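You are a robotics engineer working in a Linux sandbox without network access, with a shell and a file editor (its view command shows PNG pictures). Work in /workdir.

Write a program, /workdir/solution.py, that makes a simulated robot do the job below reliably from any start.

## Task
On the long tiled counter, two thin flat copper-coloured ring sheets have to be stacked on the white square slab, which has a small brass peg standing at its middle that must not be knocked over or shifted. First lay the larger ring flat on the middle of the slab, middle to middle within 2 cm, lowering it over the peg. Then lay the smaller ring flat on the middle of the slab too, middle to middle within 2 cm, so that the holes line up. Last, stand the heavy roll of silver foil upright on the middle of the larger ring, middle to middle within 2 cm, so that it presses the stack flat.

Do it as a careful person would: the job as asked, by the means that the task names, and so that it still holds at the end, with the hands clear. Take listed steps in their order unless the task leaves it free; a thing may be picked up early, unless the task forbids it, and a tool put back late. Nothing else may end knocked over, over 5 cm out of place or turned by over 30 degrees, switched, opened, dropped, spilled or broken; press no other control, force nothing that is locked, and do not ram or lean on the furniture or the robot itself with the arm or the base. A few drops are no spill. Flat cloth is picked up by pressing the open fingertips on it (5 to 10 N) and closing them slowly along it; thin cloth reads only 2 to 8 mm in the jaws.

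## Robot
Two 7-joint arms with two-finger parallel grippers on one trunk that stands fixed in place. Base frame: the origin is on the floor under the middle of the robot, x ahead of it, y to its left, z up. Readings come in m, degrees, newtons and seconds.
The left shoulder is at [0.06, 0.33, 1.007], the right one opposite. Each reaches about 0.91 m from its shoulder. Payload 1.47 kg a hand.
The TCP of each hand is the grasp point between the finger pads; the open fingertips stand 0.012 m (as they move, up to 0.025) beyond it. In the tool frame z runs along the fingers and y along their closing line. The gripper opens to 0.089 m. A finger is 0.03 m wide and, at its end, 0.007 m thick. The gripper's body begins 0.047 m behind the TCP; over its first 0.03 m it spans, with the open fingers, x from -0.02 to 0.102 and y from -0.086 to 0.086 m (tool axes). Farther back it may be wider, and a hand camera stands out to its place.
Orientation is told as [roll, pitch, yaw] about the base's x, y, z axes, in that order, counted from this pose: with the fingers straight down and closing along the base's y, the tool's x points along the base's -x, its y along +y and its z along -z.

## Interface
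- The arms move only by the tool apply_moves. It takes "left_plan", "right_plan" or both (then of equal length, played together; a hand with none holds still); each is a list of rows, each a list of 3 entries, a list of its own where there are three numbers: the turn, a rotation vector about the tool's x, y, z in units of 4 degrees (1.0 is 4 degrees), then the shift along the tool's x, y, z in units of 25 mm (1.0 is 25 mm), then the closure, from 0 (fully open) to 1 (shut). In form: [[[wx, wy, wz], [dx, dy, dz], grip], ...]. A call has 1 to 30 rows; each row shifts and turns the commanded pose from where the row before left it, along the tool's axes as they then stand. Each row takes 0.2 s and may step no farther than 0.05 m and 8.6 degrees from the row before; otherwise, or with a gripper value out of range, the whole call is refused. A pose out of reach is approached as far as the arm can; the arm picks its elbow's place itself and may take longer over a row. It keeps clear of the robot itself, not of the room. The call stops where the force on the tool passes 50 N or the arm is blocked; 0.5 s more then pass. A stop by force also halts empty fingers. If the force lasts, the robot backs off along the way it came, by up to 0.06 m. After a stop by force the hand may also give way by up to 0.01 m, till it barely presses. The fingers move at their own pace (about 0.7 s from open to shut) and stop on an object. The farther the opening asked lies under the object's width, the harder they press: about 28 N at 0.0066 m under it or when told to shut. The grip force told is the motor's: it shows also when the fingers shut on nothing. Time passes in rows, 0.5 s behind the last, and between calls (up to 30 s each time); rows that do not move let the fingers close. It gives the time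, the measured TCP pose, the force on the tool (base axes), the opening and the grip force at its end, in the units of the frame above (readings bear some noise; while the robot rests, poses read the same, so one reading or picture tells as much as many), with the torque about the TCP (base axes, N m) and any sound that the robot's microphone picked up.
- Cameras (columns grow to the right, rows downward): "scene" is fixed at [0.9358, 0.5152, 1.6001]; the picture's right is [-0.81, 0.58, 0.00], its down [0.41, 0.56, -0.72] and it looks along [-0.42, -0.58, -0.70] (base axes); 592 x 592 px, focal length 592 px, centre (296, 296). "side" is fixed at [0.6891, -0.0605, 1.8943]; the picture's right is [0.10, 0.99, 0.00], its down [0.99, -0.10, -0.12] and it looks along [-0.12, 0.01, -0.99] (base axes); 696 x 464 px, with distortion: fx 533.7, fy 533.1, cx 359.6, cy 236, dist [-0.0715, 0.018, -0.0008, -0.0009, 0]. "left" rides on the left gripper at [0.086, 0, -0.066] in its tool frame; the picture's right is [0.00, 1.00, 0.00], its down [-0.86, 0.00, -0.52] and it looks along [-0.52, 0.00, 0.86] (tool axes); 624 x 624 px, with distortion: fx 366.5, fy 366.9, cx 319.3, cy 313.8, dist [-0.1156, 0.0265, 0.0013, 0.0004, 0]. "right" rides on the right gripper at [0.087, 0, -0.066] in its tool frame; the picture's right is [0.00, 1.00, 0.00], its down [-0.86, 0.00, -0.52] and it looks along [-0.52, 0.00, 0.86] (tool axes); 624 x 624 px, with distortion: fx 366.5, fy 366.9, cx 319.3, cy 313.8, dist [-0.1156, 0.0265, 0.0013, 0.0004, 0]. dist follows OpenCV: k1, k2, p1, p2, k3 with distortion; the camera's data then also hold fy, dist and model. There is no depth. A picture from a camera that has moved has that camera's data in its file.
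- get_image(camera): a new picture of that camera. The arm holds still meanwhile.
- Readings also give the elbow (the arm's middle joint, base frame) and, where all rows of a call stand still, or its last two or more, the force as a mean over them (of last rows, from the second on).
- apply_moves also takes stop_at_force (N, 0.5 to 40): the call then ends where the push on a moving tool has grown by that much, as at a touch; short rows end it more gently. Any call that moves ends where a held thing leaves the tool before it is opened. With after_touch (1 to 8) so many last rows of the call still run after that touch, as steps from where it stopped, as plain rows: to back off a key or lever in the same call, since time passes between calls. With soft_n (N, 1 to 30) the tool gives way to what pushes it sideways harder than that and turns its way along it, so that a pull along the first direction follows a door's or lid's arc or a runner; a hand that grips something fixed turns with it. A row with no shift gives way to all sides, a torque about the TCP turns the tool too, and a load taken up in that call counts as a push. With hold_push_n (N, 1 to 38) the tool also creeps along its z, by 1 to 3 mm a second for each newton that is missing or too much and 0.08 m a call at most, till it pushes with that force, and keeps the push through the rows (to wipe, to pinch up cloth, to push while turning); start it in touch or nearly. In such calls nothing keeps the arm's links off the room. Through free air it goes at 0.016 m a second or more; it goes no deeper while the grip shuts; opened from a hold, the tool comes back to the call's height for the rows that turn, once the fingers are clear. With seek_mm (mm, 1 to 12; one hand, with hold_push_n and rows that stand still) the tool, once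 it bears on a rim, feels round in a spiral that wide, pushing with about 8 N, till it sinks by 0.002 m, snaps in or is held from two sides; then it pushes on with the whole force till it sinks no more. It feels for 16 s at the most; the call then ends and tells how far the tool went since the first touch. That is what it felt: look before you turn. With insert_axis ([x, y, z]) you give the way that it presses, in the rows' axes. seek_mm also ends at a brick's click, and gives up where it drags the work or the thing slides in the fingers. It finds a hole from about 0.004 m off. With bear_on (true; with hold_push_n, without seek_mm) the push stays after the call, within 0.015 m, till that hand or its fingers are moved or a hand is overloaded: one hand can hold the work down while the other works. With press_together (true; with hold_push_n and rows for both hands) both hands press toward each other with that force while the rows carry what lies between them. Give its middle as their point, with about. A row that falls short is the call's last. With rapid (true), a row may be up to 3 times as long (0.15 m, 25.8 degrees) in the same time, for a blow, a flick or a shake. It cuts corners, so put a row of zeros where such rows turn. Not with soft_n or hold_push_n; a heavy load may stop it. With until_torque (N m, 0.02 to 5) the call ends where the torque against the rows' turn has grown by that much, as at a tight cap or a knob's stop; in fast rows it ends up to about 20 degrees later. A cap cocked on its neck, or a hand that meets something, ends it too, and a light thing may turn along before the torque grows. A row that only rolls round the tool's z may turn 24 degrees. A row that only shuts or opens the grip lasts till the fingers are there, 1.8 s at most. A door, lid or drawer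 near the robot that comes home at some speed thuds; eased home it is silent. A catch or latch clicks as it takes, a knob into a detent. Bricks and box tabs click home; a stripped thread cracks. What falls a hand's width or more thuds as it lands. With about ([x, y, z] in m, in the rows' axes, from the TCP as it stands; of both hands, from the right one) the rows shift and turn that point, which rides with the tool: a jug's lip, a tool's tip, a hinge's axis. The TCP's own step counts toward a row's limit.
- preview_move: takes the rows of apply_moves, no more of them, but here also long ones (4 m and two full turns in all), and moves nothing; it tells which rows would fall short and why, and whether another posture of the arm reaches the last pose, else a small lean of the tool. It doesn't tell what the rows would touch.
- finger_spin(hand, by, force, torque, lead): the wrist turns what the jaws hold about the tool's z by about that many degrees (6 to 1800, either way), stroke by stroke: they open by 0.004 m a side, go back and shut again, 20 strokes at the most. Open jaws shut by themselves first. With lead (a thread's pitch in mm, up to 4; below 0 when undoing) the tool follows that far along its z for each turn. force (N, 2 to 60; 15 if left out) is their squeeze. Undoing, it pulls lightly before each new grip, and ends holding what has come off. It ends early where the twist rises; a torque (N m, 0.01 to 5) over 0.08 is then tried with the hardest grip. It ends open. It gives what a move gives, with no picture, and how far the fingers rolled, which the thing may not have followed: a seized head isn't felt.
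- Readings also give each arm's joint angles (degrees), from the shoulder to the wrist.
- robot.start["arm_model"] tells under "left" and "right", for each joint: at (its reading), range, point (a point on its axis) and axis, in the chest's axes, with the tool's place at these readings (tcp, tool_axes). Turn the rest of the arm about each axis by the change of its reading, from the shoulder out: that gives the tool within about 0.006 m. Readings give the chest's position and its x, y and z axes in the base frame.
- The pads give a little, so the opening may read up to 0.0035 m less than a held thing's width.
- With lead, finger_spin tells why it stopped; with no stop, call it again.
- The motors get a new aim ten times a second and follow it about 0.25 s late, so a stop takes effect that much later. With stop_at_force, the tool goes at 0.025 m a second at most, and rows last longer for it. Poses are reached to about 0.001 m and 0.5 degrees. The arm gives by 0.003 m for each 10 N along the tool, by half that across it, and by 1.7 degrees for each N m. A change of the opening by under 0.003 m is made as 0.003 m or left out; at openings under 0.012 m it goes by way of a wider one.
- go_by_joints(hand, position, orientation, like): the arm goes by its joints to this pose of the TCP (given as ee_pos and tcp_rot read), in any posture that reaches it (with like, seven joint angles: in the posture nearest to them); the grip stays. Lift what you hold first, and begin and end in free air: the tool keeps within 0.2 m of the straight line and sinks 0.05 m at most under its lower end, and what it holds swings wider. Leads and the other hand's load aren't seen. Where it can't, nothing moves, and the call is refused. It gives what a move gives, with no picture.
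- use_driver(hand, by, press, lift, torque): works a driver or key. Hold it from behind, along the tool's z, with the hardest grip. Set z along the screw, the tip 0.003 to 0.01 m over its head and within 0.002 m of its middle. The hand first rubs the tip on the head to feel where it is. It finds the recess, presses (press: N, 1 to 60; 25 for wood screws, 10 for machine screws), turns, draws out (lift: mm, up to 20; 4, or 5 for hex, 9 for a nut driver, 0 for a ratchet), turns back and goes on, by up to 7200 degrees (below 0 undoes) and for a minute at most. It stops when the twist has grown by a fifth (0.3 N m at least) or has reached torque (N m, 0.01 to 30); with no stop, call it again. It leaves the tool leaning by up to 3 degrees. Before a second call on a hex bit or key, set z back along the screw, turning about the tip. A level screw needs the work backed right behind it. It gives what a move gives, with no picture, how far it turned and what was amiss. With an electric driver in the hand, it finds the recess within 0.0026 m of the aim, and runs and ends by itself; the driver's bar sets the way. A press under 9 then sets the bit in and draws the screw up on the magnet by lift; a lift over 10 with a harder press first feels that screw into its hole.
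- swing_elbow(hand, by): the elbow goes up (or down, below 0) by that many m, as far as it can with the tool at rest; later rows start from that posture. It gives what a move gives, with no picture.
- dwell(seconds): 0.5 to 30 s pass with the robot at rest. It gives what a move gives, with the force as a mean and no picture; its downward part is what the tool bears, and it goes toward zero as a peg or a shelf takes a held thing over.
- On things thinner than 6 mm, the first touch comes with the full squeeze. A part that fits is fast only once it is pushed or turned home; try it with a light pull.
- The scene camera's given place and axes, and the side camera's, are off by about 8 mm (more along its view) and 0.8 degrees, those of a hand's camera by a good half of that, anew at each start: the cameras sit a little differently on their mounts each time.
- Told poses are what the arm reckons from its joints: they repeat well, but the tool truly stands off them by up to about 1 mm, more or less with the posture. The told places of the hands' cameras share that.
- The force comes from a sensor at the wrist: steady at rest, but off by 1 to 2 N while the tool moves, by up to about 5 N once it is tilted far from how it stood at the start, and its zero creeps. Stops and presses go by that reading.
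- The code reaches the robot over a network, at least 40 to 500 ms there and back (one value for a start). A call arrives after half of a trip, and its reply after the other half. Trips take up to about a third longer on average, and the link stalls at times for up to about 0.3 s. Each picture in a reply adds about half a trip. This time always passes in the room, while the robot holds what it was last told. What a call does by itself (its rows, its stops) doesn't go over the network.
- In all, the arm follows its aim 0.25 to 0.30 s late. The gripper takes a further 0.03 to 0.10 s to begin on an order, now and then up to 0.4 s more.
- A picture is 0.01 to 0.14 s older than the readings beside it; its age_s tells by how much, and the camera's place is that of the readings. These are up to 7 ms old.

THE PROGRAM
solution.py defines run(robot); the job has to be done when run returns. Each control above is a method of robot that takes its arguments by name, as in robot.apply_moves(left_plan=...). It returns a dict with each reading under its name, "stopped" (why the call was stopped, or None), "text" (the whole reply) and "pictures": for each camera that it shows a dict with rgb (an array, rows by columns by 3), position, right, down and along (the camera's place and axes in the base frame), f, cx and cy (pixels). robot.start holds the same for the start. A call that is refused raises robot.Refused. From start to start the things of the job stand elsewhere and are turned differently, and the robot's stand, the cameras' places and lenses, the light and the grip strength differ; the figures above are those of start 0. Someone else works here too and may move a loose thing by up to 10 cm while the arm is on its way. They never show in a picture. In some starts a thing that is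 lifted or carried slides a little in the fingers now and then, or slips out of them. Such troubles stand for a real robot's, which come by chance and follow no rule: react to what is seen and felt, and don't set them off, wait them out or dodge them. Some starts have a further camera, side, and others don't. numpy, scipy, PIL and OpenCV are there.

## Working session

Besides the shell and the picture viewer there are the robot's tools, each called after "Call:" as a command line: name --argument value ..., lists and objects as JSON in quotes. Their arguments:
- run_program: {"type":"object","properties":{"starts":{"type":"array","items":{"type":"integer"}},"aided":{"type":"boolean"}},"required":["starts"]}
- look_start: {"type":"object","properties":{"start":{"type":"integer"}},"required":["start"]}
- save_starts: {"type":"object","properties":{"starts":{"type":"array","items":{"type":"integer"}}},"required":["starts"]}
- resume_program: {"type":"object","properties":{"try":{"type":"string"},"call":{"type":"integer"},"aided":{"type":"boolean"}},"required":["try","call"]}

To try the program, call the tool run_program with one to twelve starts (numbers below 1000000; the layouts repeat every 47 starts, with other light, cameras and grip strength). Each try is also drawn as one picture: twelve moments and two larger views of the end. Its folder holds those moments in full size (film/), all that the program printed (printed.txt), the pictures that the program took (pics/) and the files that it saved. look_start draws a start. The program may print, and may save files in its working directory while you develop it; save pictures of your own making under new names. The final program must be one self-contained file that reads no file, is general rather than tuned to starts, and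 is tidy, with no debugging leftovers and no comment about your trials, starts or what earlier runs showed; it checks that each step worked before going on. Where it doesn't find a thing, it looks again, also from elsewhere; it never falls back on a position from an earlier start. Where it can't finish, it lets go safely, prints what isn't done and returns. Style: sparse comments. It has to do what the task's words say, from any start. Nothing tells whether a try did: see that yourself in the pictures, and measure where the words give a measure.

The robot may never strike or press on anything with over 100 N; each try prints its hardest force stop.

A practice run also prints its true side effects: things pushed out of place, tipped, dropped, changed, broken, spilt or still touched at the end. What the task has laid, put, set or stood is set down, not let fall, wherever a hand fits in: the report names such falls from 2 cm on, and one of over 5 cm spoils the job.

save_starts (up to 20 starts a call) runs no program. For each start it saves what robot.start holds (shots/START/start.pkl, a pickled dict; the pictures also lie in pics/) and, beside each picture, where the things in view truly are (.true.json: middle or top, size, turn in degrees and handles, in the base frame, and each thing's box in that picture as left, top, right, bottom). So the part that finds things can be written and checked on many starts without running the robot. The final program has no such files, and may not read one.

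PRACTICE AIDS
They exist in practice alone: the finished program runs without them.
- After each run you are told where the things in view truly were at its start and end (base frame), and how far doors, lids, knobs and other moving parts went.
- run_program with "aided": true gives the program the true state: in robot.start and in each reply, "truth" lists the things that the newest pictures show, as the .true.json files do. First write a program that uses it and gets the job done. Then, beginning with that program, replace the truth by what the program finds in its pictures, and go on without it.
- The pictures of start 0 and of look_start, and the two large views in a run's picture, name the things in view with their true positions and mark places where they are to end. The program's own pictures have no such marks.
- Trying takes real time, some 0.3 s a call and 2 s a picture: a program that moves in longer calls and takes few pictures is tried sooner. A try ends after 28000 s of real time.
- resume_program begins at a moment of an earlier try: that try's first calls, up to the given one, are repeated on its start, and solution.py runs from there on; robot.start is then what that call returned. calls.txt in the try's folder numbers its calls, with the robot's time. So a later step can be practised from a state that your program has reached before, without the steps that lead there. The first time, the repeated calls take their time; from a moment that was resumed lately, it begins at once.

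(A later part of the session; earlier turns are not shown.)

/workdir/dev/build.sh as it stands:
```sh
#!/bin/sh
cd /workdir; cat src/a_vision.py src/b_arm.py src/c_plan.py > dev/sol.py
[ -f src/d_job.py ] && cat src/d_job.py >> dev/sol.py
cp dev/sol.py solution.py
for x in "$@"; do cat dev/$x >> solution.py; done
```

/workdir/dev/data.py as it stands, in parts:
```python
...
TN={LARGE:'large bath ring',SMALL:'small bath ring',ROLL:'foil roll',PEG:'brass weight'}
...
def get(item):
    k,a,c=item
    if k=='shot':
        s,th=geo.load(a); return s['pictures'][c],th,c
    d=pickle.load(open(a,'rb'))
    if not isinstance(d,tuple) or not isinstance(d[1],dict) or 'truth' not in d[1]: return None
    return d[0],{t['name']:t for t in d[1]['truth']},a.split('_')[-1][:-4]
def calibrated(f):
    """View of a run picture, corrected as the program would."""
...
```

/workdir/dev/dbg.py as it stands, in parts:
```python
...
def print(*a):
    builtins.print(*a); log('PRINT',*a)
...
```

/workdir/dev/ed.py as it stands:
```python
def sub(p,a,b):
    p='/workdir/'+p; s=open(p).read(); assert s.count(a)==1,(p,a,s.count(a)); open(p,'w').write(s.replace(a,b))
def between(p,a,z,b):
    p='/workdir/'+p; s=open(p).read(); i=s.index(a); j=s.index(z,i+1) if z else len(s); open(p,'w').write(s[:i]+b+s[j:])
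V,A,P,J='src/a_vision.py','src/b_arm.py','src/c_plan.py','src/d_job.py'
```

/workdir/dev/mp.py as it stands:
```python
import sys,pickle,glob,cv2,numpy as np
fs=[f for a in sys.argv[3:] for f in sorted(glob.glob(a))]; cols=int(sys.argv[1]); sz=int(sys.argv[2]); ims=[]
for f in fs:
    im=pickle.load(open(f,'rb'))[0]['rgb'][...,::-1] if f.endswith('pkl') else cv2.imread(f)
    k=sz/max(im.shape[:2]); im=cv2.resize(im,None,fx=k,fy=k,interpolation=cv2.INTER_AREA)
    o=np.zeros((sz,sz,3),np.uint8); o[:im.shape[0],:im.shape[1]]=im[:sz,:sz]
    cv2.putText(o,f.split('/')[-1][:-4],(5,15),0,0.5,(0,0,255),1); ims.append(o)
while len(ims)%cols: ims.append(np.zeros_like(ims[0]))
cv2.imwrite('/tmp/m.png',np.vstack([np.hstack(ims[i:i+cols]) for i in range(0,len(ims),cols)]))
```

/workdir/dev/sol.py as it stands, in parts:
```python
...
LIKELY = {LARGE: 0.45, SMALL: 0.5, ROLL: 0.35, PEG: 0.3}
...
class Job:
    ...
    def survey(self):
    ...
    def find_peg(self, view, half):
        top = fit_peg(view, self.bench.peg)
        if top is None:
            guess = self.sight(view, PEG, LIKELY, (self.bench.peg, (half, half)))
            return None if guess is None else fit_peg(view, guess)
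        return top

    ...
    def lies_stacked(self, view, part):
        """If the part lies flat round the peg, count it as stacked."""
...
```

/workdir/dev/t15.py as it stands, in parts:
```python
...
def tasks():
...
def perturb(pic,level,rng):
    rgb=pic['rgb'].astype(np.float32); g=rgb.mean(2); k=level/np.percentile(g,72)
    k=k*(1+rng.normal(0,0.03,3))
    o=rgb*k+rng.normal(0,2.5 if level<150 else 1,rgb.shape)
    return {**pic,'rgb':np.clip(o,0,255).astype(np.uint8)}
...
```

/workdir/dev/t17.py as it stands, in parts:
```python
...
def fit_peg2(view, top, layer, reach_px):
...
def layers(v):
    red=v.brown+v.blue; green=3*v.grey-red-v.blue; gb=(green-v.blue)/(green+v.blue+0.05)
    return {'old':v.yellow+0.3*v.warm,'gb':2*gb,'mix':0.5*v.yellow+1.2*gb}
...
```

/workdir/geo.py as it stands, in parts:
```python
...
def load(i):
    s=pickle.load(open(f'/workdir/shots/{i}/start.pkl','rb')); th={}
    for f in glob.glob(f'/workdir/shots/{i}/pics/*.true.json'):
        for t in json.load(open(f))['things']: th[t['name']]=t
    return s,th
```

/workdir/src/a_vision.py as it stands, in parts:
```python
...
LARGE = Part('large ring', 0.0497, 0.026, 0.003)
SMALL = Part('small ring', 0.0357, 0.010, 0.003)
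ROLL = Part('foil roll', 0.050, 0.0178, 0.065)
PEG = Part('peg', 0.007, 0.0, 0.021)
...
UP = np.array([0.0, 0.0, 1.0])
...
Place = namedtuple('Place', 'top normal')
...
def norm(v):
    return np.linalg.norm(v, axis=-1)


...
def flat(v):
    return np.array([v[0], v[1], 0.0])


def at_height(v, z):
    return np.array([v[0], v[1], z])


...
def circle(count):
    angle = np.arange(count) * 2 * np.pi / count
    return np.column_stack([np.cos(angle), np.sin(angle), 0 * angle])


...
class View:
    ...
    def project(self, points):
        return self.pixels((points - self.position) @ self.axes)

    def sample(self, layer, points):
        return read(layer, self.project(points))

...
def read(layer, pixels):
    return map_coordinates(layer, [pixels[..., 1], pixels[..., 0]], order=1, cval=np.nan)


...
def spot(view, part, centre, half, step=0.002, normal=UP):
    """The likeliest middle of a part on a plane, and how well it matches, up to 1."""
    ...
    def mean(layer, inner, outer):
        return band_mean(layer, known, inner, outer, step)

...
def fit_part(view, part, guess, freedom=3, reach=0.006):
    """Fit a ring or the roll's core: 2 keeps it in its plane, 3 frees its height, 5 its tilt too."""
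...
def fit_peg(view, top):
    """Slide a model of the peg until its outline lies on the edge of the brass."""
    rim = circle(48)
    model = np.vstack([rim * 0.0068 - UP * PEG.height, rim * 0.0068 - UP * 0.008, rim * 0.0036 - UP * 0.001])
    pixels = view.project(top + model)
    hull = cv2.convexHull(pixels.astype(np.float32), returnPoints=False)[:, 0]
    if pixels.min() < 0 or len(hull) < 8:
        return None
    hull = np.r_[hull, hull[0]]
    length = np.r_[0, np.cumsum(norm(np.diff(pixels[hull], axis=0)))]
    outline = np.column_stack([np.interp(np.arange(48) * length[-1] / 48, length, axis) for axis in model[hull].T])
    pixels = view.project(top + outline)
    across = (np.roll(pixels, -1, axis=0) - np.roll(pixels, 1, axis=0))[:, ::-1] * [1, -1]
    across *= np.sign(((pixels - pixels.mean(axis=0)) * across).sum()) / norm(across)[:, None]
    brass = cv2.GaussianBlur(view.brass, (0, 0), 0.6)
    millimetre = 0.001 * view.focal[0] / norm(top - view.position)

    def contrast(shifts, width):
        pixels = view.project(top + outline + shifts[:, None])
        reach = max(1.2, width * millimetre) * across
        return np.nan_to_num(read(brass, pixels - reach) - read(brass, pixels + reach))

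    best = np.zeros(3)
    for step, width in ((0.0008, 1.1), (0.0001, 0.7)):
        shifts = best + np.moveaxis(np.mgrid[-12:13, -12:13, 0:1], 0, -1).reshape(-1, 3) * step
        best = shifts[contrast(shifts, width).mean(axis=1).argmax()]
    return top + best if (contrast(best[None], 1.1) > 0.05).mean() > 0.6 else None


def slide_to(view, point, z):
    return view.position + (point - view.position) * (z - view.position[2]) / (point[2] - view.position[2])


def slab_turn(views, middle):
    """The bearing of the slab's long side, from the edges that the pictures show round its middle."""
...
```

Call:
save_starts --starts '[1060,1061,1062,1063,1064,1065,1066,1067,1068,1069,1070,1071,1072,1073,1074,1075,1076,1077,1078,1079]'

```text
shots/1060: start.pkl, pics/000_scene.true.json, pics/000_right.true.json, pics/000_left.true.json, pics/000_side.true.json
shots/1061: start.pkl, pics/000_scene.true.json, pics/000_right.true.json, pics/000_left.true.json, pics/000_side.true.json
shots/1062: start.pkl, pics/000_scene.true.json, pics/000_right.true.json, pics/000_left.true.json, pics/000_side.true.json
shots/1063: start.pkl, pics/000_scene.true.json, pics/000_right.true.json, pics/000_left.true.json, pics/000_side.true.json
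shots/1064: start.pkl, pics/000_scene.true.json, pics/000_right.true.json, pics/000_left.true.json, pics/000_side.true.json
shots/1065: start.pkl, pics/000_scene.true.json, pics/000_right.true.json, pics/000_left.true.json, pics/000_side.true.json
shots/1066: start.pkl, pics/000_scene.true.json, pics/000_right.true.json, pics/000_left.true.json, pics/000_side.true.json
shots/1067: start.pkl, pics/000_scene.true.json, pics/000_right.true.json, pics/000_left.true.json, pics/000_side.true.json
shots/1068: start.pkl, pics/000_scene.true.json, pics/000_right.true.json, pics/000_left.true.json, pics/000_side.true.json
shots/1069: start.pkl, pics/000_scene.true.json, pics/000_right.true.json, pics/000_left.true.json, pics/000_side.true.json
shots/1070: start.pkl, pics/000_scene.true.json, pics/000_right.true.json, pics/000_left.true.json, pics/000_side.true.json
shots/1071: start.pkl, pics/000_scene.true.json, pics/000_right.true.json, pics/000_left.true.json, pics/000_side.true.json
shots/1072: start.pkl, pics/000_scene.true.json, pics/000_right.true.json, pics/000_left.true.json, pics/000_side.true.json
shots/1073: start.pkl, pics/000_scene.true.json, pics/000_right.true.json, pics/000_left.true.json, pics/000_side.true.json
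shots/1074: start.pkl, pics/000_scene.true.json, pics/000_right.true.json, pics/000_left.true.json, pics/000_side.true.json
shots/1075: start.pkl, pics/000_scene.true.json, pics/000_right.true.json, pics/000_left.true.json, pics/000_side.true.json
shots/1076: start.pkl, pics/000_scene.true.json, pics/000_right.true.json, pics/000_left.true.json, pics/000_side.true.json
shots/1077: start.pkl, pics/000_scene.true.json, pics/000_right.true.json, pics/000_left.true.json, pics/000_side.true.json
shots/1078: start.pkl, pics/000_scene.true.json, pics/000_right.true.json, pics/000_left.true.json, pics/000_side.true.json
shots/1079: start.pkl, pics/000_scene.true.json, pics/000_right.true.json, pics/000_left.true.json, pics/000_side.true.json
```

Call:
save_starts --starts '[1080,1081,1082,1083,1084,1085,1086,1087,1088,1089,1090,1091,1092,1093,1094,1095,1096,1097,1098,1099]'

```text
shots/1080: start.pkl, pics/000_scene.true.json, pics/000_right.true.json, pics/000_left.true.json, pics/000_side.true.json
shots/1081: start.pkl, pics/000_scene.true.json, pics/000_right.true.json, pics/000_left.true.json, pics/000_side.true.json
shots/1082: start.pkl, pics/000_scene.true.json, pics/000_right.true.json, pics/000_left.true.json, pics/000_side.true.json
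shots/1083: start.pkl, pics/000_scene.true.json, pics/000_right.true.json, pics/000_left.true.json, pics/000_side.true.json
shots/1084: start.pkl, pics/000_scene.true.json, pics/000_right.true.json, pics/000_left.true.json, pics/000_side.true.json
shots/1085: start.pkl, pics/000_scene.true.json, pics/000_right.true.json, pics/000_left.true.json, pics/000_side.true.json
shots/1086: start.pkl, pics/000_scene.true.json, pics/000_right.true.json, pics/000_left.true.json, pics/000_side.true.json
shots/1087: start.pkl, pics/000_scene.true.json, pics/000_right.true.json, pics/000_left.true.json, pics/000_side.true.json
shots/1088: start.pkl, pics/000_scene.true.json, pics/000_right.true.json, pics/000_left.true.json, pics/000_side.true.json
shots/1089: start.pkl, pics/000_scene.true.json, pics/000_right.true.json, pics/000_left.true.json, pics/000_side.true.json
shots/1090: start.pkl, pics/000_scene.true.json, pics/000_right.true.json, pics/000_left.true.json, pics/000_side.true.json
shots/1091: start.pkl, pics/000_scene.true.json, pics/000_right.true.json, pics/000_left.true.json, pics/000_side.true.json
shots/1092: start.pkl, pics/000_scene.true.json, pics/000_right.true.json, pics/000_left.true.json, pics/000_side.true.json
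shots/1093: start.pkl, pics/000_scene.true.json, pics/000_right.true.json, pics/000_left.true.json, pics/000_side.true.json
shots/1094: start.pkl, pics/000_scene.true.json, pics/000_right.true.json, pics/000_left.true.json, pics/000_side.true.json
shots/1095: start.pkl, pics/000_scene.true.json, pics/000_right.true.json, pics/000_left.true.json, pics/000_side.true.json
shots/1096: start.pkl, pics/000_scene.true.json, pics/000_right.true.json, pics/000_left.true.json, pics/000_side.true.json
shots/1097: start.pkl, pics/000_scene.true.json, pics/000_right.true.json, pics/000_left.true.json, pics/000_side.true.json
shots/1098: start.pkl, pics/000_scene.true.json, pics/000_right.true.json, pics/000_left.true.json, pics/000_side.true.json
shots/1099: start.pkl, pics/000_scene.true.json, pics/000_right.true.json, pics/000_left.true.json, pics/000_side.true.json
```

```bash
cd /workdir; cat geo.py | head -30; python3 - <<'E'
import pickle
R=pickle.load(open('/tmp/r15.pkl','rb'))
print([(f[-26:],k,n) for f,k,n,ok,res in R if not ok])
E
```

```text
import numpy as np,cv2,pickle,json,glob
def project(p,P):
    P=np.asarray(P,float); d=P-p['position']
    z=d@p['along']; x=(d@p['right'])/z; y=(d@p['down'])/z
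    if 'dist' in p:
        k1,k2,p1,p2,k3=p['dist']; r=x*x+y*y; g=1+k1*r+k2*r*r+k3*r**3
        x,y=x*g+2*p1*x*y+p2*(r+2*x*x),y*g+p1*(r+2*y*y)+2*p2*x*y
    return np.stack([p['cx']+p['f']*x,p['cy']+p.get('fy',p['f'])*y],-1)
def ortho(p,c,z,half,res):
    n=int(2*half/res); g=(np.arange(n)-n/2)*res
    X,Y=np.meshgrid(c[0]-g,c[1]-g,indexing='ij')
    uv=project(p,np.stack([X,Y,np.full_like(X,z)],-1)).astype(np.float32)
    return cv2.remap(p['rgb'],uv[...,0],uv[...,1],cv2.INTER_CUBIC)
def load(i):
    s=pickle.load(open(f'/workdir/shots/{i}/start.pkl','rb')); th={}
    for f in glob.glob(f'/workdir/shots/{i}/pics/*.true.json'):
        for t in json.load(open(f))['things']: th[t['name']]=t
    return s,th
[('/033_start53/p003_left.pkl', ('peg', ''), 0)]
```

```bash
cd /workdir/dev; cat > t18.py <<'E'
# survey from the start pictures alone
from t15 import *
class Need(Exception): pass
def one(a):
    st,lv=a
    s,th=geo.load(st); rng=np.random.default_rng(st)
    info={c:round(float(np.percentile(p['rgb'].mean(2),72))) for c,p in s['pictures'].items()}
    if lv: s={**s,'pictures':{c:(perturb(p,lv,rng) if c in lv_c else p) for c,p in s['pictures'].items()}}
    class R: start=s
    class S(Job):
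        def sweep(self): raise Need('sweep')
        def search(self,parts): raise Need('search '+str([p.name for p in parts]))
        def examine_slab(self,views): self.views=views
    j=S(R); need=''
    try: j.survey()
    except Need as e: need=str(e)
    err={p.name[:5]:round(float(norm(flat(q.top-np.array(th[TN[p]]['centre']))))*1000) for p,q in j.bench.places.items()}
    turn=None
    if not need: turn=(slab_turn(j.views,at_height(th[TN[PEG]]['centre'],j.bench.slab))+90)%180-90
    return st,info,need,j.bench.counter and round((j.bench.counter-.89)*1000),err,[a.mount_error is not None for a in j.arms.values()],turn,round(j.bench.bare.mean(),2)
lv_c=os.environ.get('C','left right scene side').split()
if __name__=='__main__':
    R=mp.Pool(2).map(one,[(st,int(sys.argv[2])) for st in eval(sys.argv[1])])
    for r in R:
        if r[2] or abs(r[3])>15 or max(r[4].values())>25 or not all(r[5]) or abs(r[6])>6 or r[7]<.3 or (sys.argv[2]=='0' and (max(r[1].values())>235 or min(r[1].values())<115)): print(r)
E
time python3 t18.py 'range(1000,1100)' 0; cd ..; python3 dev/mp.py 1 620 runs/033_start53/p003_left.pkl; sed -n 1,14p runs/033_start53/log.txt | cut -c1-200;  grep -A4 'pic 3 ' runs/033_start53/log.txt | cut -c1-200
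```

```text
(1007, {'scene': 184, 'right': 255, 'left': 171, 'side': 166}, '', -5, {'large': 3, 'small': 8, 'foil ': 7, 'peg': 1}, [True, True], 0, np.float64(0.84))
(1009, {'scene': 165, 'right': 160, 'left': 110, 'side': 173}, '', -1, {'large': 1, 'small': 1, 'foil ': 1, 'peg': 1}, [True, True], 0, np.float64(0.9))
(1071, {'scene': 177, 'right': 196, 'left': 244, 'side': 174}, '', -4, {'small': 9, 'foil ': 11, 'peg': 8, 'large': 13}, [True, True], 0, np.float64(0.86))
(1088, {'scene': 206, 'right': 181, 'left': 192, 'side': 194}, '', -5, {'large': 3, 'small': 9, 'peg': 8, 'foil ': 26}, [True, True], 0, np.float64(0.94))
(1094, {'scene': 188, 'right': 190, 'left': 183, 'side': 196}, '', -11, {'large': 33, 'small': 15, 'foil ': 11, 'peg': 9}, [True, True], 0, np.float64(0.93))
   #1 t5.2 r n12 g p[360.5, -495.5, 1170.7] r[0.0, 0.3, -88.6] F[0.2, 0.4, 0.0] T[-0.06, 0.04, -0.01] w0.0887 0.1 j6,-25 
   #2 UNTWIST right [-26.1, -22.2, -2.0, 105.0, -0.6, 97.3, -119.6] None
   #3 t12.2 l n25 g p[664.2, 158.7, 1008.2] r[0.1, -0.3, 164.1] F[0.2, 0.3, 0.0] T[-0.05, 0.02, 0.0] w0.0887 0.1 j0,35 
   #4 pic 0 left {'large': ([0.647, 0.398, 0.891], 0), 'ointm': ([0.68, 0.172, 0.896], 0), 'small': ([0.739, -0.002, 0.891], 0), 'foil ': ([0.526, -0.143, 0.922], 0), 'brass': ([0.68, 0.172, 0.912], 0
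peg True [677.4, 175.2, 916.2] err [-2.6, 3.2, -6.3]
survey 0.8831939047414904 0 {'small ring': ([748.3, 2.3, 886.2], 'err [9.3, 4.3, -6.3]'), 'foil roll': ([532.0, -144.0, 948.2], 'err [6.0, -1.0, -6.3]'), 'peg': ([677.4, 175.2, 916.2], 'err [-2.6, 3.2
STEP large ring ('Grasp', 'left', [620.5, 384.8, 906.9], -264, 0, '') 0.2s
   #5 t15.9 l n9 g p[654.4, 407.4, 1008.4] r[0.1, -0.1, 95.8] F[-0.2, 0.3, 0.0] T[-0.04, -0.03, 0.01] w0.0887 0.0 j-32,29 
   #6 pic 1 left 
measure large ring ([648.0, 397.8, 893.3], np.float64(0.0), 'err [1.0, -0.2, 0.8]')
STEP large ring ('Grasp', 'left', [612.3, 393.7, 913.9], -263, 0, '') 0.2s
   #7 t17.9 l n1 g p[645.5, 418.2, 1015.4] r[0.2, -0.1, 96.5] F[-0.3, 0.0, 0.1] T[0.0, -0.05, 0.0] w0.0418 0.1 j-33,27 
   #8 t22.5 l n20 g8 p[612.1, 394.0, 927.0] r[0.2, -0.1, 96.5] F[-0.4, 0.2, -0.4] T[-0.02, -0.06, 0.01] w0.0418 0.0 j-36,22 
   #9 pic 2 left 
   #18 pic 3 left {'large': ([0.668, 0.247, 0.931], 0)}
held [0.6, -36.6, 21.5] [ 0. -0. -1.] err [0.9, -0.1, 0.0]
peg True [680.2, 171.7, 923.3] err [0.2, -0.3, 0.8]
   #19 t38.7 l n1 g p[634.6, 244.7, 953.6] r[0.1, -0.1, 91.1] F[0.0, -0.1, -1.3] T[0.02, 0.04, 0.01] w0.0276 27.7 j-21,26 
   #20 t40.5 l n6 g p[635.5, 172.8, 953.7] r[0.1, -0.2, 91.1] F[0.2, 0.4, -1.1] T[-0.06, 0.06, 0.0] w0.0276 27.4 j-12,30 
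real	2m27.663s
user	4m29.923s
sys	0m12.333s
```

View /tmp/m.png

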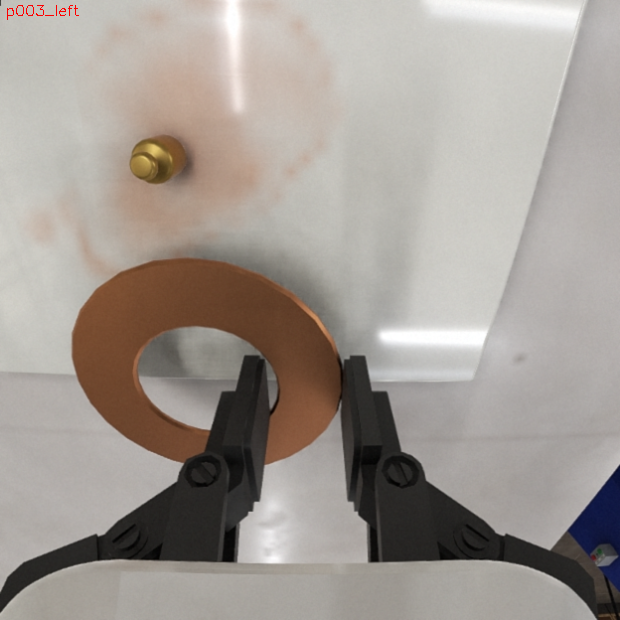

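```bash
cd /workdir/dev; cat > /tmp/x.py <<'E'
import sys; sys.path.insert(0,'/workdir/dev')
from t17 import *
pic,o=pickle.load(open('/workdir/runs/033_start53/p003_left.pkl','rb')); v=View(pic)
peg=np.array([.68,.172,.923])
for n,l in layers(v).items():
    for rp in(.7,1.1,1.5): print(n,rp,fit_peg2(v,peg,l,rp))
print(fit_peg(v,peg))
r=fit_peg2(v,peg,layers(v)['gb'],1.1)[0]
rim=circle(48); model=np.vstack([rim * 0.0068 - UP * PEG.height, rim * 0.0068 - UP * 0.008, rim * 0.0036 - UP * 0.001])
px=v.project(r+model); c=px.mean(0).astype(int); K=7
a=cv2.resize(pic['rgb'][c[1]-50:c[1]+50,c[0]-50:c[0]+50,::-1],None,fx=K,fy=K,interpolation=cv2.INTER_CUBIC)
b=cv2.resize(np.clip(v.brass*600,0,255).astype(np.uint8)[c[1]-50:c[1]+50,c[0]-50:c[0]+50],None,fx=K,fy=K); b=np.dstack([b]*3)
h=cv2.convexHull(((px-c+50.5)*K).astype(np.float32)).astype(np.int32)
for im in(a,b): cv2.polylines(im,[h],True,(255,0,0),1)
cv2.imwrite('/tmp/m.png',np.hstack([a,b]))
E
python3 /tmp/x.py
```

```text
old 0.7 (array([0.6785, 0.1777, 0.923 ]), np.float64(0.4583333333333333), np.float32(0.14537542))
old 1.1 (array([0.679 , 0.1772, 0.923 ]), np.float64(0.6041666666666666), np.float32(0.20210509))
old 1.5 (array([0.6796, 0.1773, 0.923 ]), np.float64(1.0), np.float32(0.28104198))
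gb 0.7 (array([0.6785, 0.1777, 0.923 ]), np.float64(0.4791666666666667), np.float32(0.19370906))
gb 1.1 (array([0.6791, 0.1772, 0.923 ]), np.float64(0.7916666666666666), np.float32(0.27505532))
gb 1.5 (array([0.6796, 0.1773, 0.923 ]), np.float64(1.0), np.float32(0.39090738))
mix 0.7 (array([0.6785, 0.1777, 0.923 ]), np.float64(0.4791666666666667), np.float32(0.17223291))
mix 1.1 (array([0.679 , 0.1772, 0.923 ]), np.float64(0.7083333333333334), np.float32(0.24125437))
mix 1.5 (array([0.6796, 0.1773, 0.923 ]), np.float64(1.0), np.float32(0.34020504))
None
```

View /tmp/m.png

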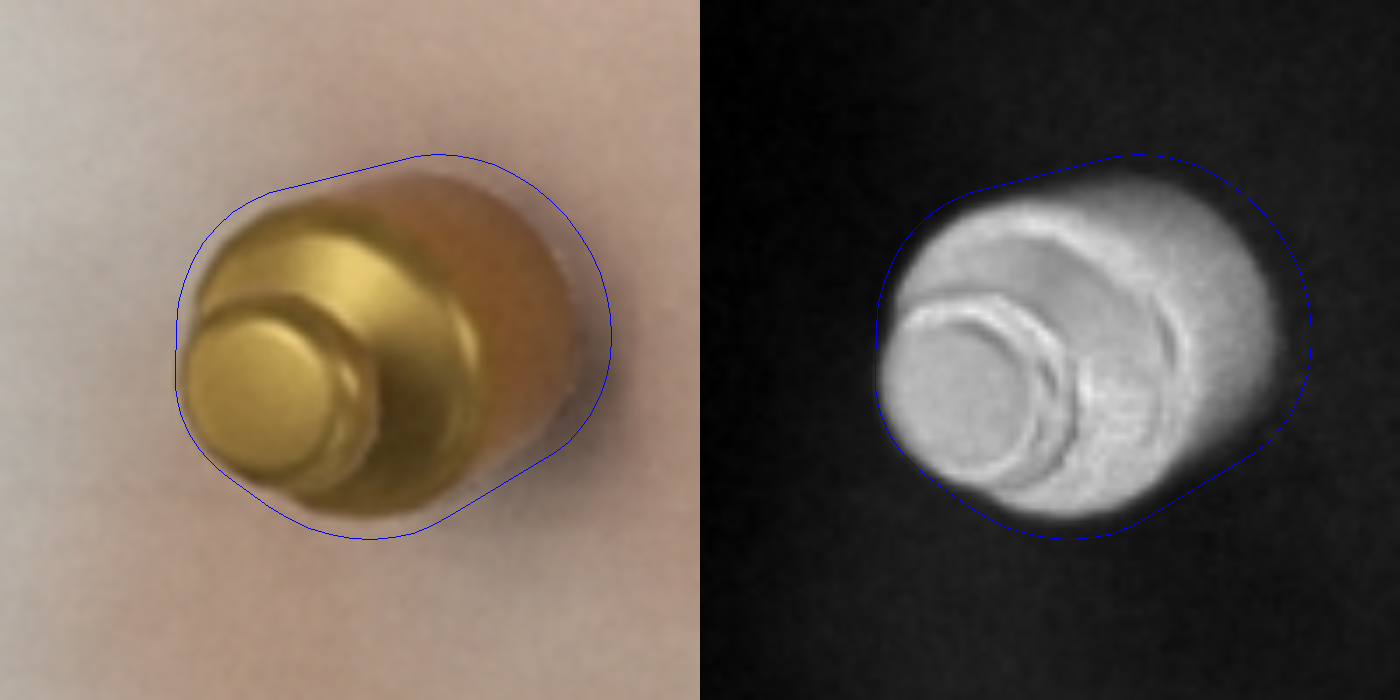

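```bash
cd /workdir/dev; cat > t19.py <<'E'
from t15 import *
def fit(view, top, rb, hs, rk, hk, widths=(1.1,0.7), layer='brass'):
    rim = circle(48)
    model = np.vstack([rim * rb - UP * PEG.height, rim * rb - UP * hs, rim * rk - UP * hk])
    pixels = view.project(top + model)
    hull = cv2.convexHull(pixels.astype(np.float32), returnPoints=False)[:, 0]
    hull = np.r_[hull, hull[0]]
    length = np.r_[0, np.cumsum(norm(np.diff(pixels[hull], axis=0)))]
    outline = np.column_stack([np.interp(np.arange(48) * length[-1] / 48, length, axis) for axis in model[hull].T])
    pixels = view.project(top + outline)
    across = (np.roll(pixels, -1, axis=0) - np.roll(pixels, 1, axis=0))[:, ::-1] * [1, -1]
    across *= np.sign(((pixels - pixels.mean(axis=0)) * across).sum()) / norm(across)[:, None]
    brass = view.bl
    millimetre = 0.001 * view.focal[0] / norm(top - view.position)
    def contrast(shifts, width):
        pixels = view.project(top + outline + shifts[:, None])
        reach = max(1.2, width * millimetre) * across
        return np.nan_to_num(read(brass, pixels - reach) - read(brass, pixels + reach))
    best = np.zeros(3)
    for step, width in zip((0.0006,0.0001),widths):
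        shifts = best + np.moveaxis(np.mgrid[-8:9, -8:9, 0:1], 0, -1).reshape(-1, 3) * step
        best = shifts[contrast(shifts, width).mean(axis=1).argmax()]
    return best, contrast(best[None],0.5).mean(), (contrast(best[None],1.1)>.05).mean()
D=[]
for f,k,stack,seen in tasks():
    if k[0]=='peg' and int(re.search(r'start(\d+)',f)[1])<47:
        v,th=calibrated(f); v.bl=cv2.GaussianBlur(v.brass,(0,0),0.6)
        D.append((v,np.array(seen['brass'][0])+UP*.0105,len(stack)))
print(len(D))
def ev(*a,**k):
    R=[fit(v,p,*a,**k) for v,p,n in D]; n=np.array([d[2] for d in D]); e=np.array([norm(r[0]) for r in R])*1000
    print(a,k,' | '.join(f"c {np.mean([r[1] for r,m in zip(R,n) if m==s]):.3f} minfrac {min(r[2] for r,m in zip(R,n) if m==s):.2f} err {e[n==s].mean():.2f} {e[n==s].max():.1f}" for s in range(3)))
for rb in(.0068,.0066,.0064,.0062,.006): ev(rb,.008,.0036,.001)
for hs in(.007,.009,.01): ev(.0064,hs,.0036,.001)
for rk in(.0032,.004): ev(.0064,.008,rk,.001)
ev(.0064,.008,.0036,.001,widths=(1.1,1.1))
E
python3 t19.py
```

```text
101
(0.0068, 0.008, 0.0036, 0.001) {} c 0.133 minfrac 1.00 err 1.28 3.1 | c 0.166 minfrac 1.00 err 1.40 3.0 | c 0.130 minfrac 0.71 err 1.70 4.0
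(0.0066, 0.008, 0.0036, 0.001) {} c 0.147 minfrac 1.00 err 1.28 3.1 | c 0.175 minfrac 1.00 err 1.45 3.3 | c 0.133 minfrac 0.77 err 1.75 3.2
(0.0064, 0.008, 0.0036, 0.001) {} c 0.149 minfrac 1.00 err 1.29 3.0 | c 0.169 minfrac 1.00 err 1.49 3.4 | c 0.125 minfrac 0.75 err 1.76 3.4
(0.0062, 0.008, 0.0036, 0.001) {} c 0.140 minfrac 1.00 err 1.29 3.1 | c 0.153 minfrac 1.00 err 1.54 3.5 | c 0.111 minfrac 0.77 err 1.67 3.1
(0.006, 0.008, 0.0036, 0.001) {} c 0.124 minfrac 1.00 err 1.31 3.0 | c 0.138 minfrac 0.83 err 1.65 3.7 | c 0.096 minfrac 0.75 err 1.54 3.0
(0.0064, 0.007, 0.0036, 0.001) {} c 0.147 minfrac 1.00 err 1.24 2.9 | c 0.170 minfrac 1.00 err 1.40 3.0 | c 0.127 minfrac 0.75 err 1.63 3.2
(0.0064, 0.009, 0.0036, 0.001) {} c 0.146 minfrac 1.00 err 1.34 3.2 | c 0.166 minfrac 1.00 err 1.60 3.5 | c 0.123 minfrac 0.75 err 1.84 3.2
(0.0064, 0.01, 0.0036, 0.001) {} c 0.138 minfrac 1.00 err 1.42 3.2 | c 0.161 minfrac 1.00 err 1.70 3.7 | c 0.116 minfrac 0.77 err 1.75 3.4
(0.0064, 0.008, 0.0032, 0.001) {} c 0.146 minfrac 1.00 err 1.38 3.2 | c 0.169 minfrac 1.00 err 1.49 3.4 | c 0.125 minfrac 0.75 err 1.75 3.4
(0.0064, 0.008, 0.004, 0.001) {} c 0.148 minfrac 1.00 err 1.19 3.0 | c 0.168 minfrac 1.00 err 1.46 3.3 | c 0.125 minfrac 0.75 err 1.72 3.4
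(0.0064, 0.008, 0.0036, 0.001) {'widths': (1.1, 1.1)} c 0.147 minfrac 1.00 err 1.35 3.2 | c 0.147 minfrac 1.00 err 1.67 3.9 | c 0.104 minfrac 0.83 err 1.78 3.7
```

```bash
cd /workdir/dev; python3 - <<'E'
from ed import *
sub(V,'''rim * 0.0068 - UP * PEG.height, rim * 0.0068 - UP * 0.008, rim * 0.0036 - UP * 0.001''','''rim * 0.0065 - UP * PEG.height, rim * 0.0065 - UP * 0.0075, rim * 0.0038 - UP * 0.001''')
sub(V,'''(contrast(best[None], 1.1) > 0.05)''','''(contrast(best[None], 1.3) > 0.05)''')
E
sh build.sh; cat > t20.py <<'E'
from t15 import *
out=collections.defaultdict(list)
for f,k,stack,seen in tasks():
    cls='small' if k==('stacked','small ring') else 'large' if k==('stacked','large ring') or (k[0]=='peg' and len(stack)==1) else None
    if not cls: continue
    pic,o=pickle.load(open(f,'rb'))
    for lv in(0,340,400):
        v=View(perturb(pic,lv,np.random.default_rng(1)) if lv else pic); p=fit_peg(v,np.array(seen['brass'][0])+UP*.0105)
        if p is None: print('miss',f,lv); continue
        p=at_height(p,.908)
        out[cls,k[0],lv].append([np.nanpercentile(v.sample(l,p+circle(36)*r),q) for r,q in((.016,9),(.064,91)) for l in(v.warm,v.brass)])
for k,a in sorted(out.items()): print(k,len(a),'min',np.min(a,0).round(2),'max',np.max(a,0).round(2))
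E
python3 t20.py
```

```text
('large', 'peg', 0) 56 min [-0.   -0.01  0.32  0.15] max [0.09 0.03 0.4  0.23]
('large', 'peg', 340) 56 min [0.   0.   0.32 0.17] max [0.06 0.06 0.5  0.29]
('large', 'peg', 400) 56 min [0.   0.   0.3  0.17] max [0.   0.   0.51 0.29]
('large', 'stacked', 0) 57 min [0.05 0.01 0.   0.  ] max [0.11 0.04 0.02 0.01]
('large', 'stacked', 340) 57 min [0. 0. 0. 0.] max [0.07 0.06 0.   0.  ]
('large', 'stacked', 400) 57 min [0. 0. 0. 0.] max [0. 0. 0. 0.]
('small', 'stacked', 0) 55 min [0.31 0.14 0.   0.  ] max [0.37 0.18 0.01 0.01]
('small', 'stacked', 340) 55 min [0.2  0.16 0.   0.  ] max [0.42 0.23 0.   0.  ]
('small', 'stacked', 400) 55 min [0.13 0.13 0.   0.  ] max [0.4  0.24 0.   0.  ]
```

```bash
cd /workdir; ls runs/038_start125/pics/*.png | tail -8; ls runs/038_start131/pics/*.png | tail -14; P=runs/038_start126/pics; python3 dev/mp.py 3 500 $P/026_left.png $P/035_right.png $P/054_right.png $(ls runs/038_start125/pics/*.png | tail -3)
```

```text
runs/038_start125/pics/086_right.png
runs/038_start125/pics/104_left.png
runs/038_start125/pics/108_left.png
runs/038_start125/pics/116_left.png
runs/038_start125/pics/118_left.png
runs/038_start125/pics/122_left.png
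runs/038_start125/pics/126_left.png
runs/038_start125/pics/131_left.png
runs/038_start131/pics/048_left.png
runs/038_start131/pics/050_scene.png
runs/038_start131/pics/059_left.png
runs/038_start131/pics/069_left.png
runs/038_start131/pics/073_right.png
runs/038_start131/pics/078_left.png
runs/038_start131/pics/088_left.png
runs/038_start131/pics/090_left.png
runs/038_start131/pics/095_left.png
runs/038_start131/pics/098_left.png
runs/038_start131/pics/107_left.png
runs/038_start131/pics/109_left.png
runs/038_start131/pics/112_left.png
runs/038_start131/pics/121_left.png
```

View /tmp/m.png

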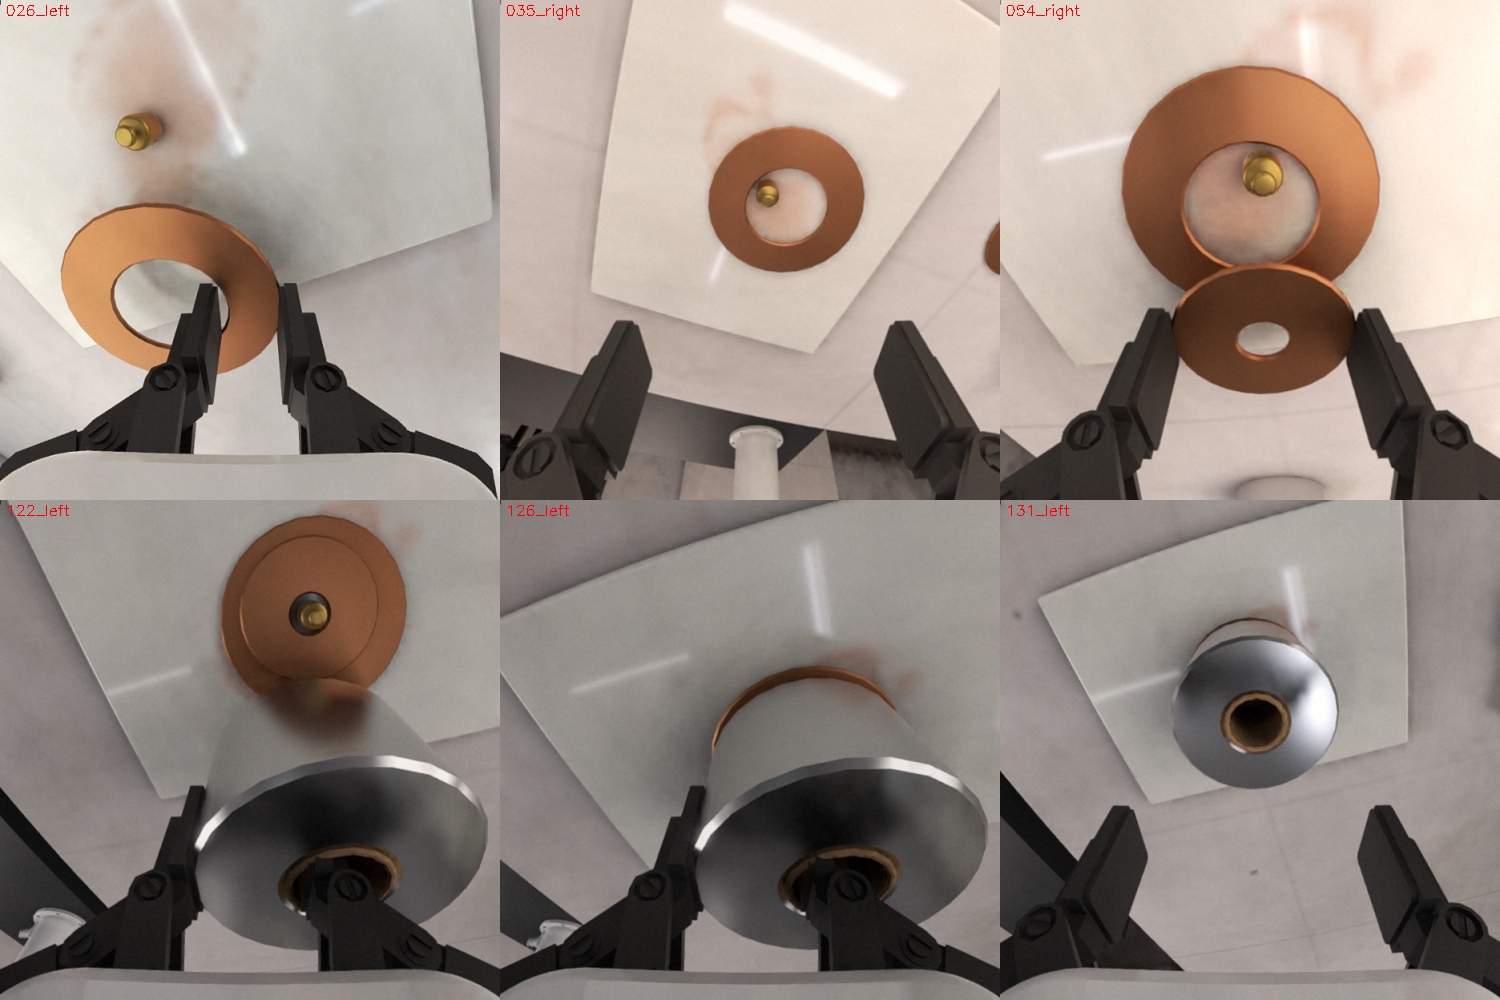

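```bash
cd /workdir/dev; python3 - <<'E'
from ed import *
between(J,'''    def lies_stacked(self, view, part):''','''    # ------------------------------------------------------------ getting about''','''    def lies_stacked(self, view, part):
        """If the part lies flat and centred round the peg, count it as stacked."""
        bench = self.bench
        peg = bench.peg if part is ROLL else self.find_peg(view, 0.02)
        if peg is None:
            return False
        top = at_height(peg, bench.stack_top + part.height)
        if part is SMALL:
            cover, beyond = (view.sample(view.brass, top + circle(36) * radius) > 0.1 for radius in (0.016, 0.068))
            good = cover.mean() > 0.9 and beyond.mean() < 0.1
        else:
            guess, score = spot(view, part, top, (0.045, 0.045))
            place = score > LIKELY[part] and fit_part(view, part, Place(guess, UP))
            good = place and abs(place.top[2] - top[2]) < (0.008 if part is ROLL else 0.005)
            top = slide_to(view, place.top, top[2]) if good else top
            good = good and norm(flat(top - peg)) < (0.014 if part is ROLL else 0.012)
            good = good and (part is LARGE or norm(flat(top - bench.places[LARGE].top)) < 0.017)
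        if good:
            bench.places[part] = Place(top, UP)
            bench.stack.append(part)
        return bool(good)

''')
E
sh build.sh dbg.py; LV='(90,300,400)' python3 t15.py 'peg|stacked' 1; python3 st3.py 2>&1 | tail -12
```

```text
('peg', '', 0)               n 114 base fails 0 90: miss 0 >2mm 0 p90 0.2 | 300: miss 0 >2mm 0 p90 0.1 | 400: miss 0 >2mm 0 p90 0.2
('peg', '', 1)               n 56 base fails 0 90: miss 0 >2mm 0 p90 0.2 | 300: miss 0 >2mm 0 p90 0.1 | 400: miss 0 >2mm 0 p90 0.2
('peg', '', 2)               n 56 base fails 0 90: miss 0 >2mm 0 p90 0.4 | 300: miss 0 >2mm 1 p90 0.1 | 400: miss 0 >2mm 4 p90 1.2
('stacked', 'foil roll')     n 55 base fails 14 90: miss 14 >2mm 0 p90 0.1 | 300: miss 13 >2mm 0 p90 0.1 | 400: miss 19 >2mm 1 p90 1.7
('stacked', 'large ring')    n 57 base fails 9 90: miss 9 >2mm 0 p90 0.0 | 300: miss 9 >2mm 0 p90 0.0 | 400: miss 7 >2mm 0 p90 0.2
('stacked', 'small ring')    n 55 base fails 0 90: miss 2 >2mm 3 p90 0.7 | 300: miss 0 >2mm 1 p90 0.1 | 400: miss 0 >2mm 1 p90 0.3
  ret = ret.dtype.type(ret / rcount)
numpy/_core/_methods.py:222: RuntimeWarning: Degrees of freedom <= 0 for slice
  ret = _var(a, axis=axis, dtype=dtype, out=out, ddof=ddof,
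numpy/_core/_methods.py:180: RuntimeWarning: invalid value encountered in divide
  arrmean = um.true_divide(arrmean, div, out=arrmean,
numpy/_core/_methods.py:214: RuntimeWarning: invalid value encountered in scalar divide
  ret = ret.dtype.type(ret / rcount)
Traceback (most recent call last):
  File "/workdir/dev/st3.py", line 24, in <module>
    a=np.array([r[2:6] for r in R if r[1]<5]);print(k,'upright',len(a),a.mean(0).round(1),a.std(0).round(1),'peg max',np.hypot(a[:,2],a[:,3]).max())
                                                                                                                               ~^^^^^
IndexError: too many indices for array: array is 1-dimensional, but 2 were indexed
```

Call:
run_program --starts '[127,126,125,131,120,130,1007,1071,1009]' --aided true

```text
start 127: the program ran to its end; ended at 224 s after 99 calls; force stops 0; side effects: none; picture: runs/044_start127/film.png
truly, at the start (base frame, m): large bath ring middle [0.561, 0.095, 0.891], turned 123.0 degrees; ointment slab middle [0.789, 0.0, 0.896], turned -90.0 degrees; small bath ring middle [0.914, -0.254, 0.891], turned 121.0 degrees; foil roll middle [0.695, -0.257, 0.922], turned -60.0 degrees; brass weight middle [0.789, 0.0, 0.912], turned 180.0 degrees
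truly, at the end (base frame, m): large bath ring middle [0.784, -0.005, 0.903], turned 123.0 degrees; ointment slab middle [0.789, 0.0, 0.896], turned -90.0 degrees; small bath ring middle [0.791, 0.001, 0.906], turned -168.0 degrees; foil roll middle [0.791, -0.003, 0.94], turned -54.0 degrees; brass weight middle [0.789, 0.0, 0.912], turned 180.0 degrees
large ring: it has been moved
Both rings and the roll are stacked over the peg.

start 126: the program ran to its end; ended at 197 s after 109 calls; force stops 0; side effects: none; picture: runs/044_start126/film.png
truly, at the start (base frame, m): large bath ring middle [0.755, 0.196, 0.891], turned -87.0 degrees; ointment slab middle [0.68, -0.092, 0.896], turned -90.0 degrees; small bath ring middle [0.719, -0.302, 0.891], turned -76.0 degrees; foil roll middle [0.647, -0.451, 0.922], turned 68.0 degrees; brass weight middle [0.68, -0.092, 0.912], turned 180.0 degrees
truly, at the end (base frame, m): large bath ring middle [0.674, -0.088, 0.903], turned -115.0 degrees; ointment slab middle [0.68, -0.092, 0.896], turned -90.0 degrees; small bath ring middle [0.68, -0.091, 0.906], turned 7.0 degrees; foil roll middle [0.682, -0.093, 0.94], turned 69.0 degrees; brass weight middle [0.68, -0.092, 0.912], turned 180.0 degrees
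large ring: it slipped out of the fingers
large ring: it slipped out of the fingers
Both rings and the roll are stacked over the peg.

start 125: the program ran to its end; ended at 202 s after 111 calls; force stops 0; side effects: none; picture: runs/044_start125/film.png
truly, at the start (base frame, m): large bath ring middle [0.459, 0.375, 0.891], turned 34.0 degrees; ointment slab middle [0.68, 0.17, 0.896], turned -90.0 degrees; small bath ring middle [0.533, 0.006, 0.891], turned -10.0 degrees; foil roll middle [0.626, -0.131, 0.922], turned 154.0 degrees; brass weight middle [0.68, 0.17, 0.912], turned -180.0 degrees
truly, at the end (base frame, m): large bath ring middle [0.684, 0.177, 0.903], turned -1.0 degrees; ointment slab middle [0.68, 0.17, 0.896], turned -90.0 degrees; small bath ring middle [0.68, 0.171, 0.906], turned 115.0 degrees; foil roll middle [0.682, 0.163, 0.94], turned -175.0 degrees; brass weight middle [0.68, 0.17, 0.912], turned 180.0 degrees
large ring: it slipped out of the fingers
Both rings and the roll are stacked over the peg.

start 131: the program ran to its end; ended at 247 s after 129 calls; force stops 0; side effects: none; picture: runs/044_start131/film.png
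truly, at the start (base frame, m): large bath ring middle [0.653, 0.465, 0.891], turned 135.0 degrees; ointment slab middle [0.68, 0.161, 0.896], turned -90.0 degrees; small bath ring middle [0.66, -0.029, 0.891], turned -180.0 degrees; foil roll middle [0.58, -0.151, 0.922], turned -133.0 degrees; brass weight middle [0.68, 0.161, 0.912], turned -180.0 degrees
truly, at the end (base frame, m): large bath ring middle [0.672, 0.162, 0.903], turned 105.0 degrees; ointment slab middle [0.68, 0.161, 0.896], turned -90.0 degrees; small bath ring middle [0.681, 0.159, 0.906], turned -159.0 degrees; foil roll middle [0.677, 0.162, 0.94], turned 31.0 degrees; brass weight middle [0.68, 0.161, 0.912], turned 180.0 degrees
large ring: it has been moved
foil roll: it slipped out of the fingers
Both rings and the roll are stacked over the peg.

start 120: the program ran to its end; ended at 218 s after 107 calls; force stops 0; side effects: none; picture: runs/044_start120/film.png
truly, at the start (base frame, m): large bath ring middle [0.753, 0.143, 0.891], turned 176.0 degrees; ointment slab middle [0.68, -0.079, 0.896], turned -90.0 degrees; small bath ring middle [0.826, -0.33, 0.891], turned -135.0 degrees; foil roll middle [0.503, -0.324, 0.922], turned 142.0 degrees; brass weight middle [0.68, -0.079, 0.912], turned 180.0 degrees
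truly, at the end (base frame, m): large bath ring middle [0.672, -0.076, 0.903], turned 137.0 degrees; ointment slab middle [0.68, -0.079, 0.896], turned -90.0 degrees; small bath ring middle [0.68, -0.08, 0.906], turned -62.0 degrees; foil roll middle [0.682, -0.081, 0.94], turned 133.0 degrees; brass weight middle [0.68, -0.079, 0.912], turned 180.0 degrees
large ring: it slipped out of the fingers
Both rings and the roll are stacked over the peg.

start 130: the program ran to its end; ended at 231 s after 111 calls; force stops 0; side effects: large bath ring was let fall 3 cm into its place; picture: runs/044_start130/film.png
truly, at the start (base frame, m): large bath ring middle [0.68, 0.047, 0.891], turned 96.0 degrees; ointment slab middle [0.73, -0.124, 0.896], turned -90.0 degrees; small bath ring middle [0.854, -0.38, 0.891], turned 58.0 degrees; foil roll middle [0.503, -0.367, 0.922], turned -104.0 degrees; brass weight middle [0.73, -0.124, 0.912], turned -180.0 degrees
truly, at the end (base frame, m): large bath ring middle [0.721, -0.12, 0.903], turned 59.0 degrees; ointment slab middle [0.73, -0.124, 0.896], turned -90.0 degrees; small bath ring middle [0.728, -0.124, 0.906], turned 94.0 degrees; foil roll middle [0.73, -0.125, 0.94], turned -81.0 degrees; brass weight middle [0.73, -0.124, 0.912], turned -180.0 degrees
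large ring: it slipped out of the fingers
small ring: it has been moved
foil roll: it has sagged in the fingers
Both rings and the roll are stacked over the peg.

start 1007: the program ran to its end; ended at 138 s after 77 calls; force stops 0; side effects: none; picture: runs/044_start1007/film.png
truly, at the start (base frame, m): large bath ring middle [0.61, 0.499, 0.891], turned 144.0 degrees; ointment slab middle [0.68, 0.198, 0.896], turned -90.0 degrees; small bath ring middle [0.66, 0.008, 0.891], turned 180.0 degrees; foil roll middle [0.535, -0.056, 0.922], turned -107.0 degrees; brass weight middle [0.68, 0.198, 0.912], turned 180.0 degrees
truly, at the end (base frame, m): large bath ring middle [0.673, 0.198, 0.903], turned 132.0 degrees; ointment slab middle [0.68, 0.198, 0.896], turned -90.0 degrees; small bath ring middle [0.68, 0.197, 0.906], turned -104.0 degrees; foil roll middle [0.681, 0.196, 0.94], turned -95.0 degrees; brass weight middle [0.68, 0.198, 0.912], turned 180.0 degrees
Both rings and the roll are stacked over the peg.

start 1071: the program ran to its end; ended at 259 s after 114 calls; force stops 0; side effects: none; picture: runs/044_start1071/film.png
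truly, at the start (base frame, m): large bath ring middle [0.653, 0.465, 0.891], turned 135.0 degrees; ointment slab middle [0.68, 0.161, 0.896], turned -90.0 degrees; small bath ring middle [0.66, -0.029, 0.891], turned 180.0 degrees; foil roll middle [0.58, -0.151, 0.922], turned -133.0 degrees; brass weight middle [0.68, 0.161, 0.912], turned 180.0 degrees
truly, at the end (base frame, m): large bath ring middle [0.672, 0.161, 0.903], turned 123.0 degrees; ointment slab middle [0.68, 0.161, 0.896], turned -90.0 degrees; small bath ring middle [0.681, 0.16, 0.906], turned -158.0 degrees; foil roll middle [0.683, 0.158, 0.94], turned -104.0 degrees; brass weight middle [0.68, 0.161, 0.912], turned 180.0 degrees
Both rings and the roll are stacked over the peg.

start 1009: the program ran to its end; ended at 160 s after 78 calls; force stops 0; side effects: none; picture: runs/044_start1009/film.png
truly, at the start (base frame, m): large bath ring middle [0.681, 0.227, 0.891], turned -74.0 degrees; ointment slab middle [0.62, 0.05, 0.896], turned -90.0 degrees; small bath ring middle [0.467, -0.129, 0.891], turned -107.0 degrees; foil roll middle [0.506, -0.281, 0.922], turned -165.0 degrees; brass weight middle [0.62, 0.05, 0.912], turned 180.0 degrees
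truly, at the end (base frame, m): large bath ring middle [0.614, 0.053, 0.903], turned -91.0 degrees; ointment slab middle [0.62, 0.05, 0.896], turned -90.0 degrees; small bath ring middle [0.62, 0.051, 0.906], turned -108.0 degrees; foil roll middle [0.622, 0.049, 0.94], turned -169.0 degrees; brass weight middle [0.62, 0.05, 0.912], turned 180.0 degrees
Both rings and the roll are stacked over the peg.
```

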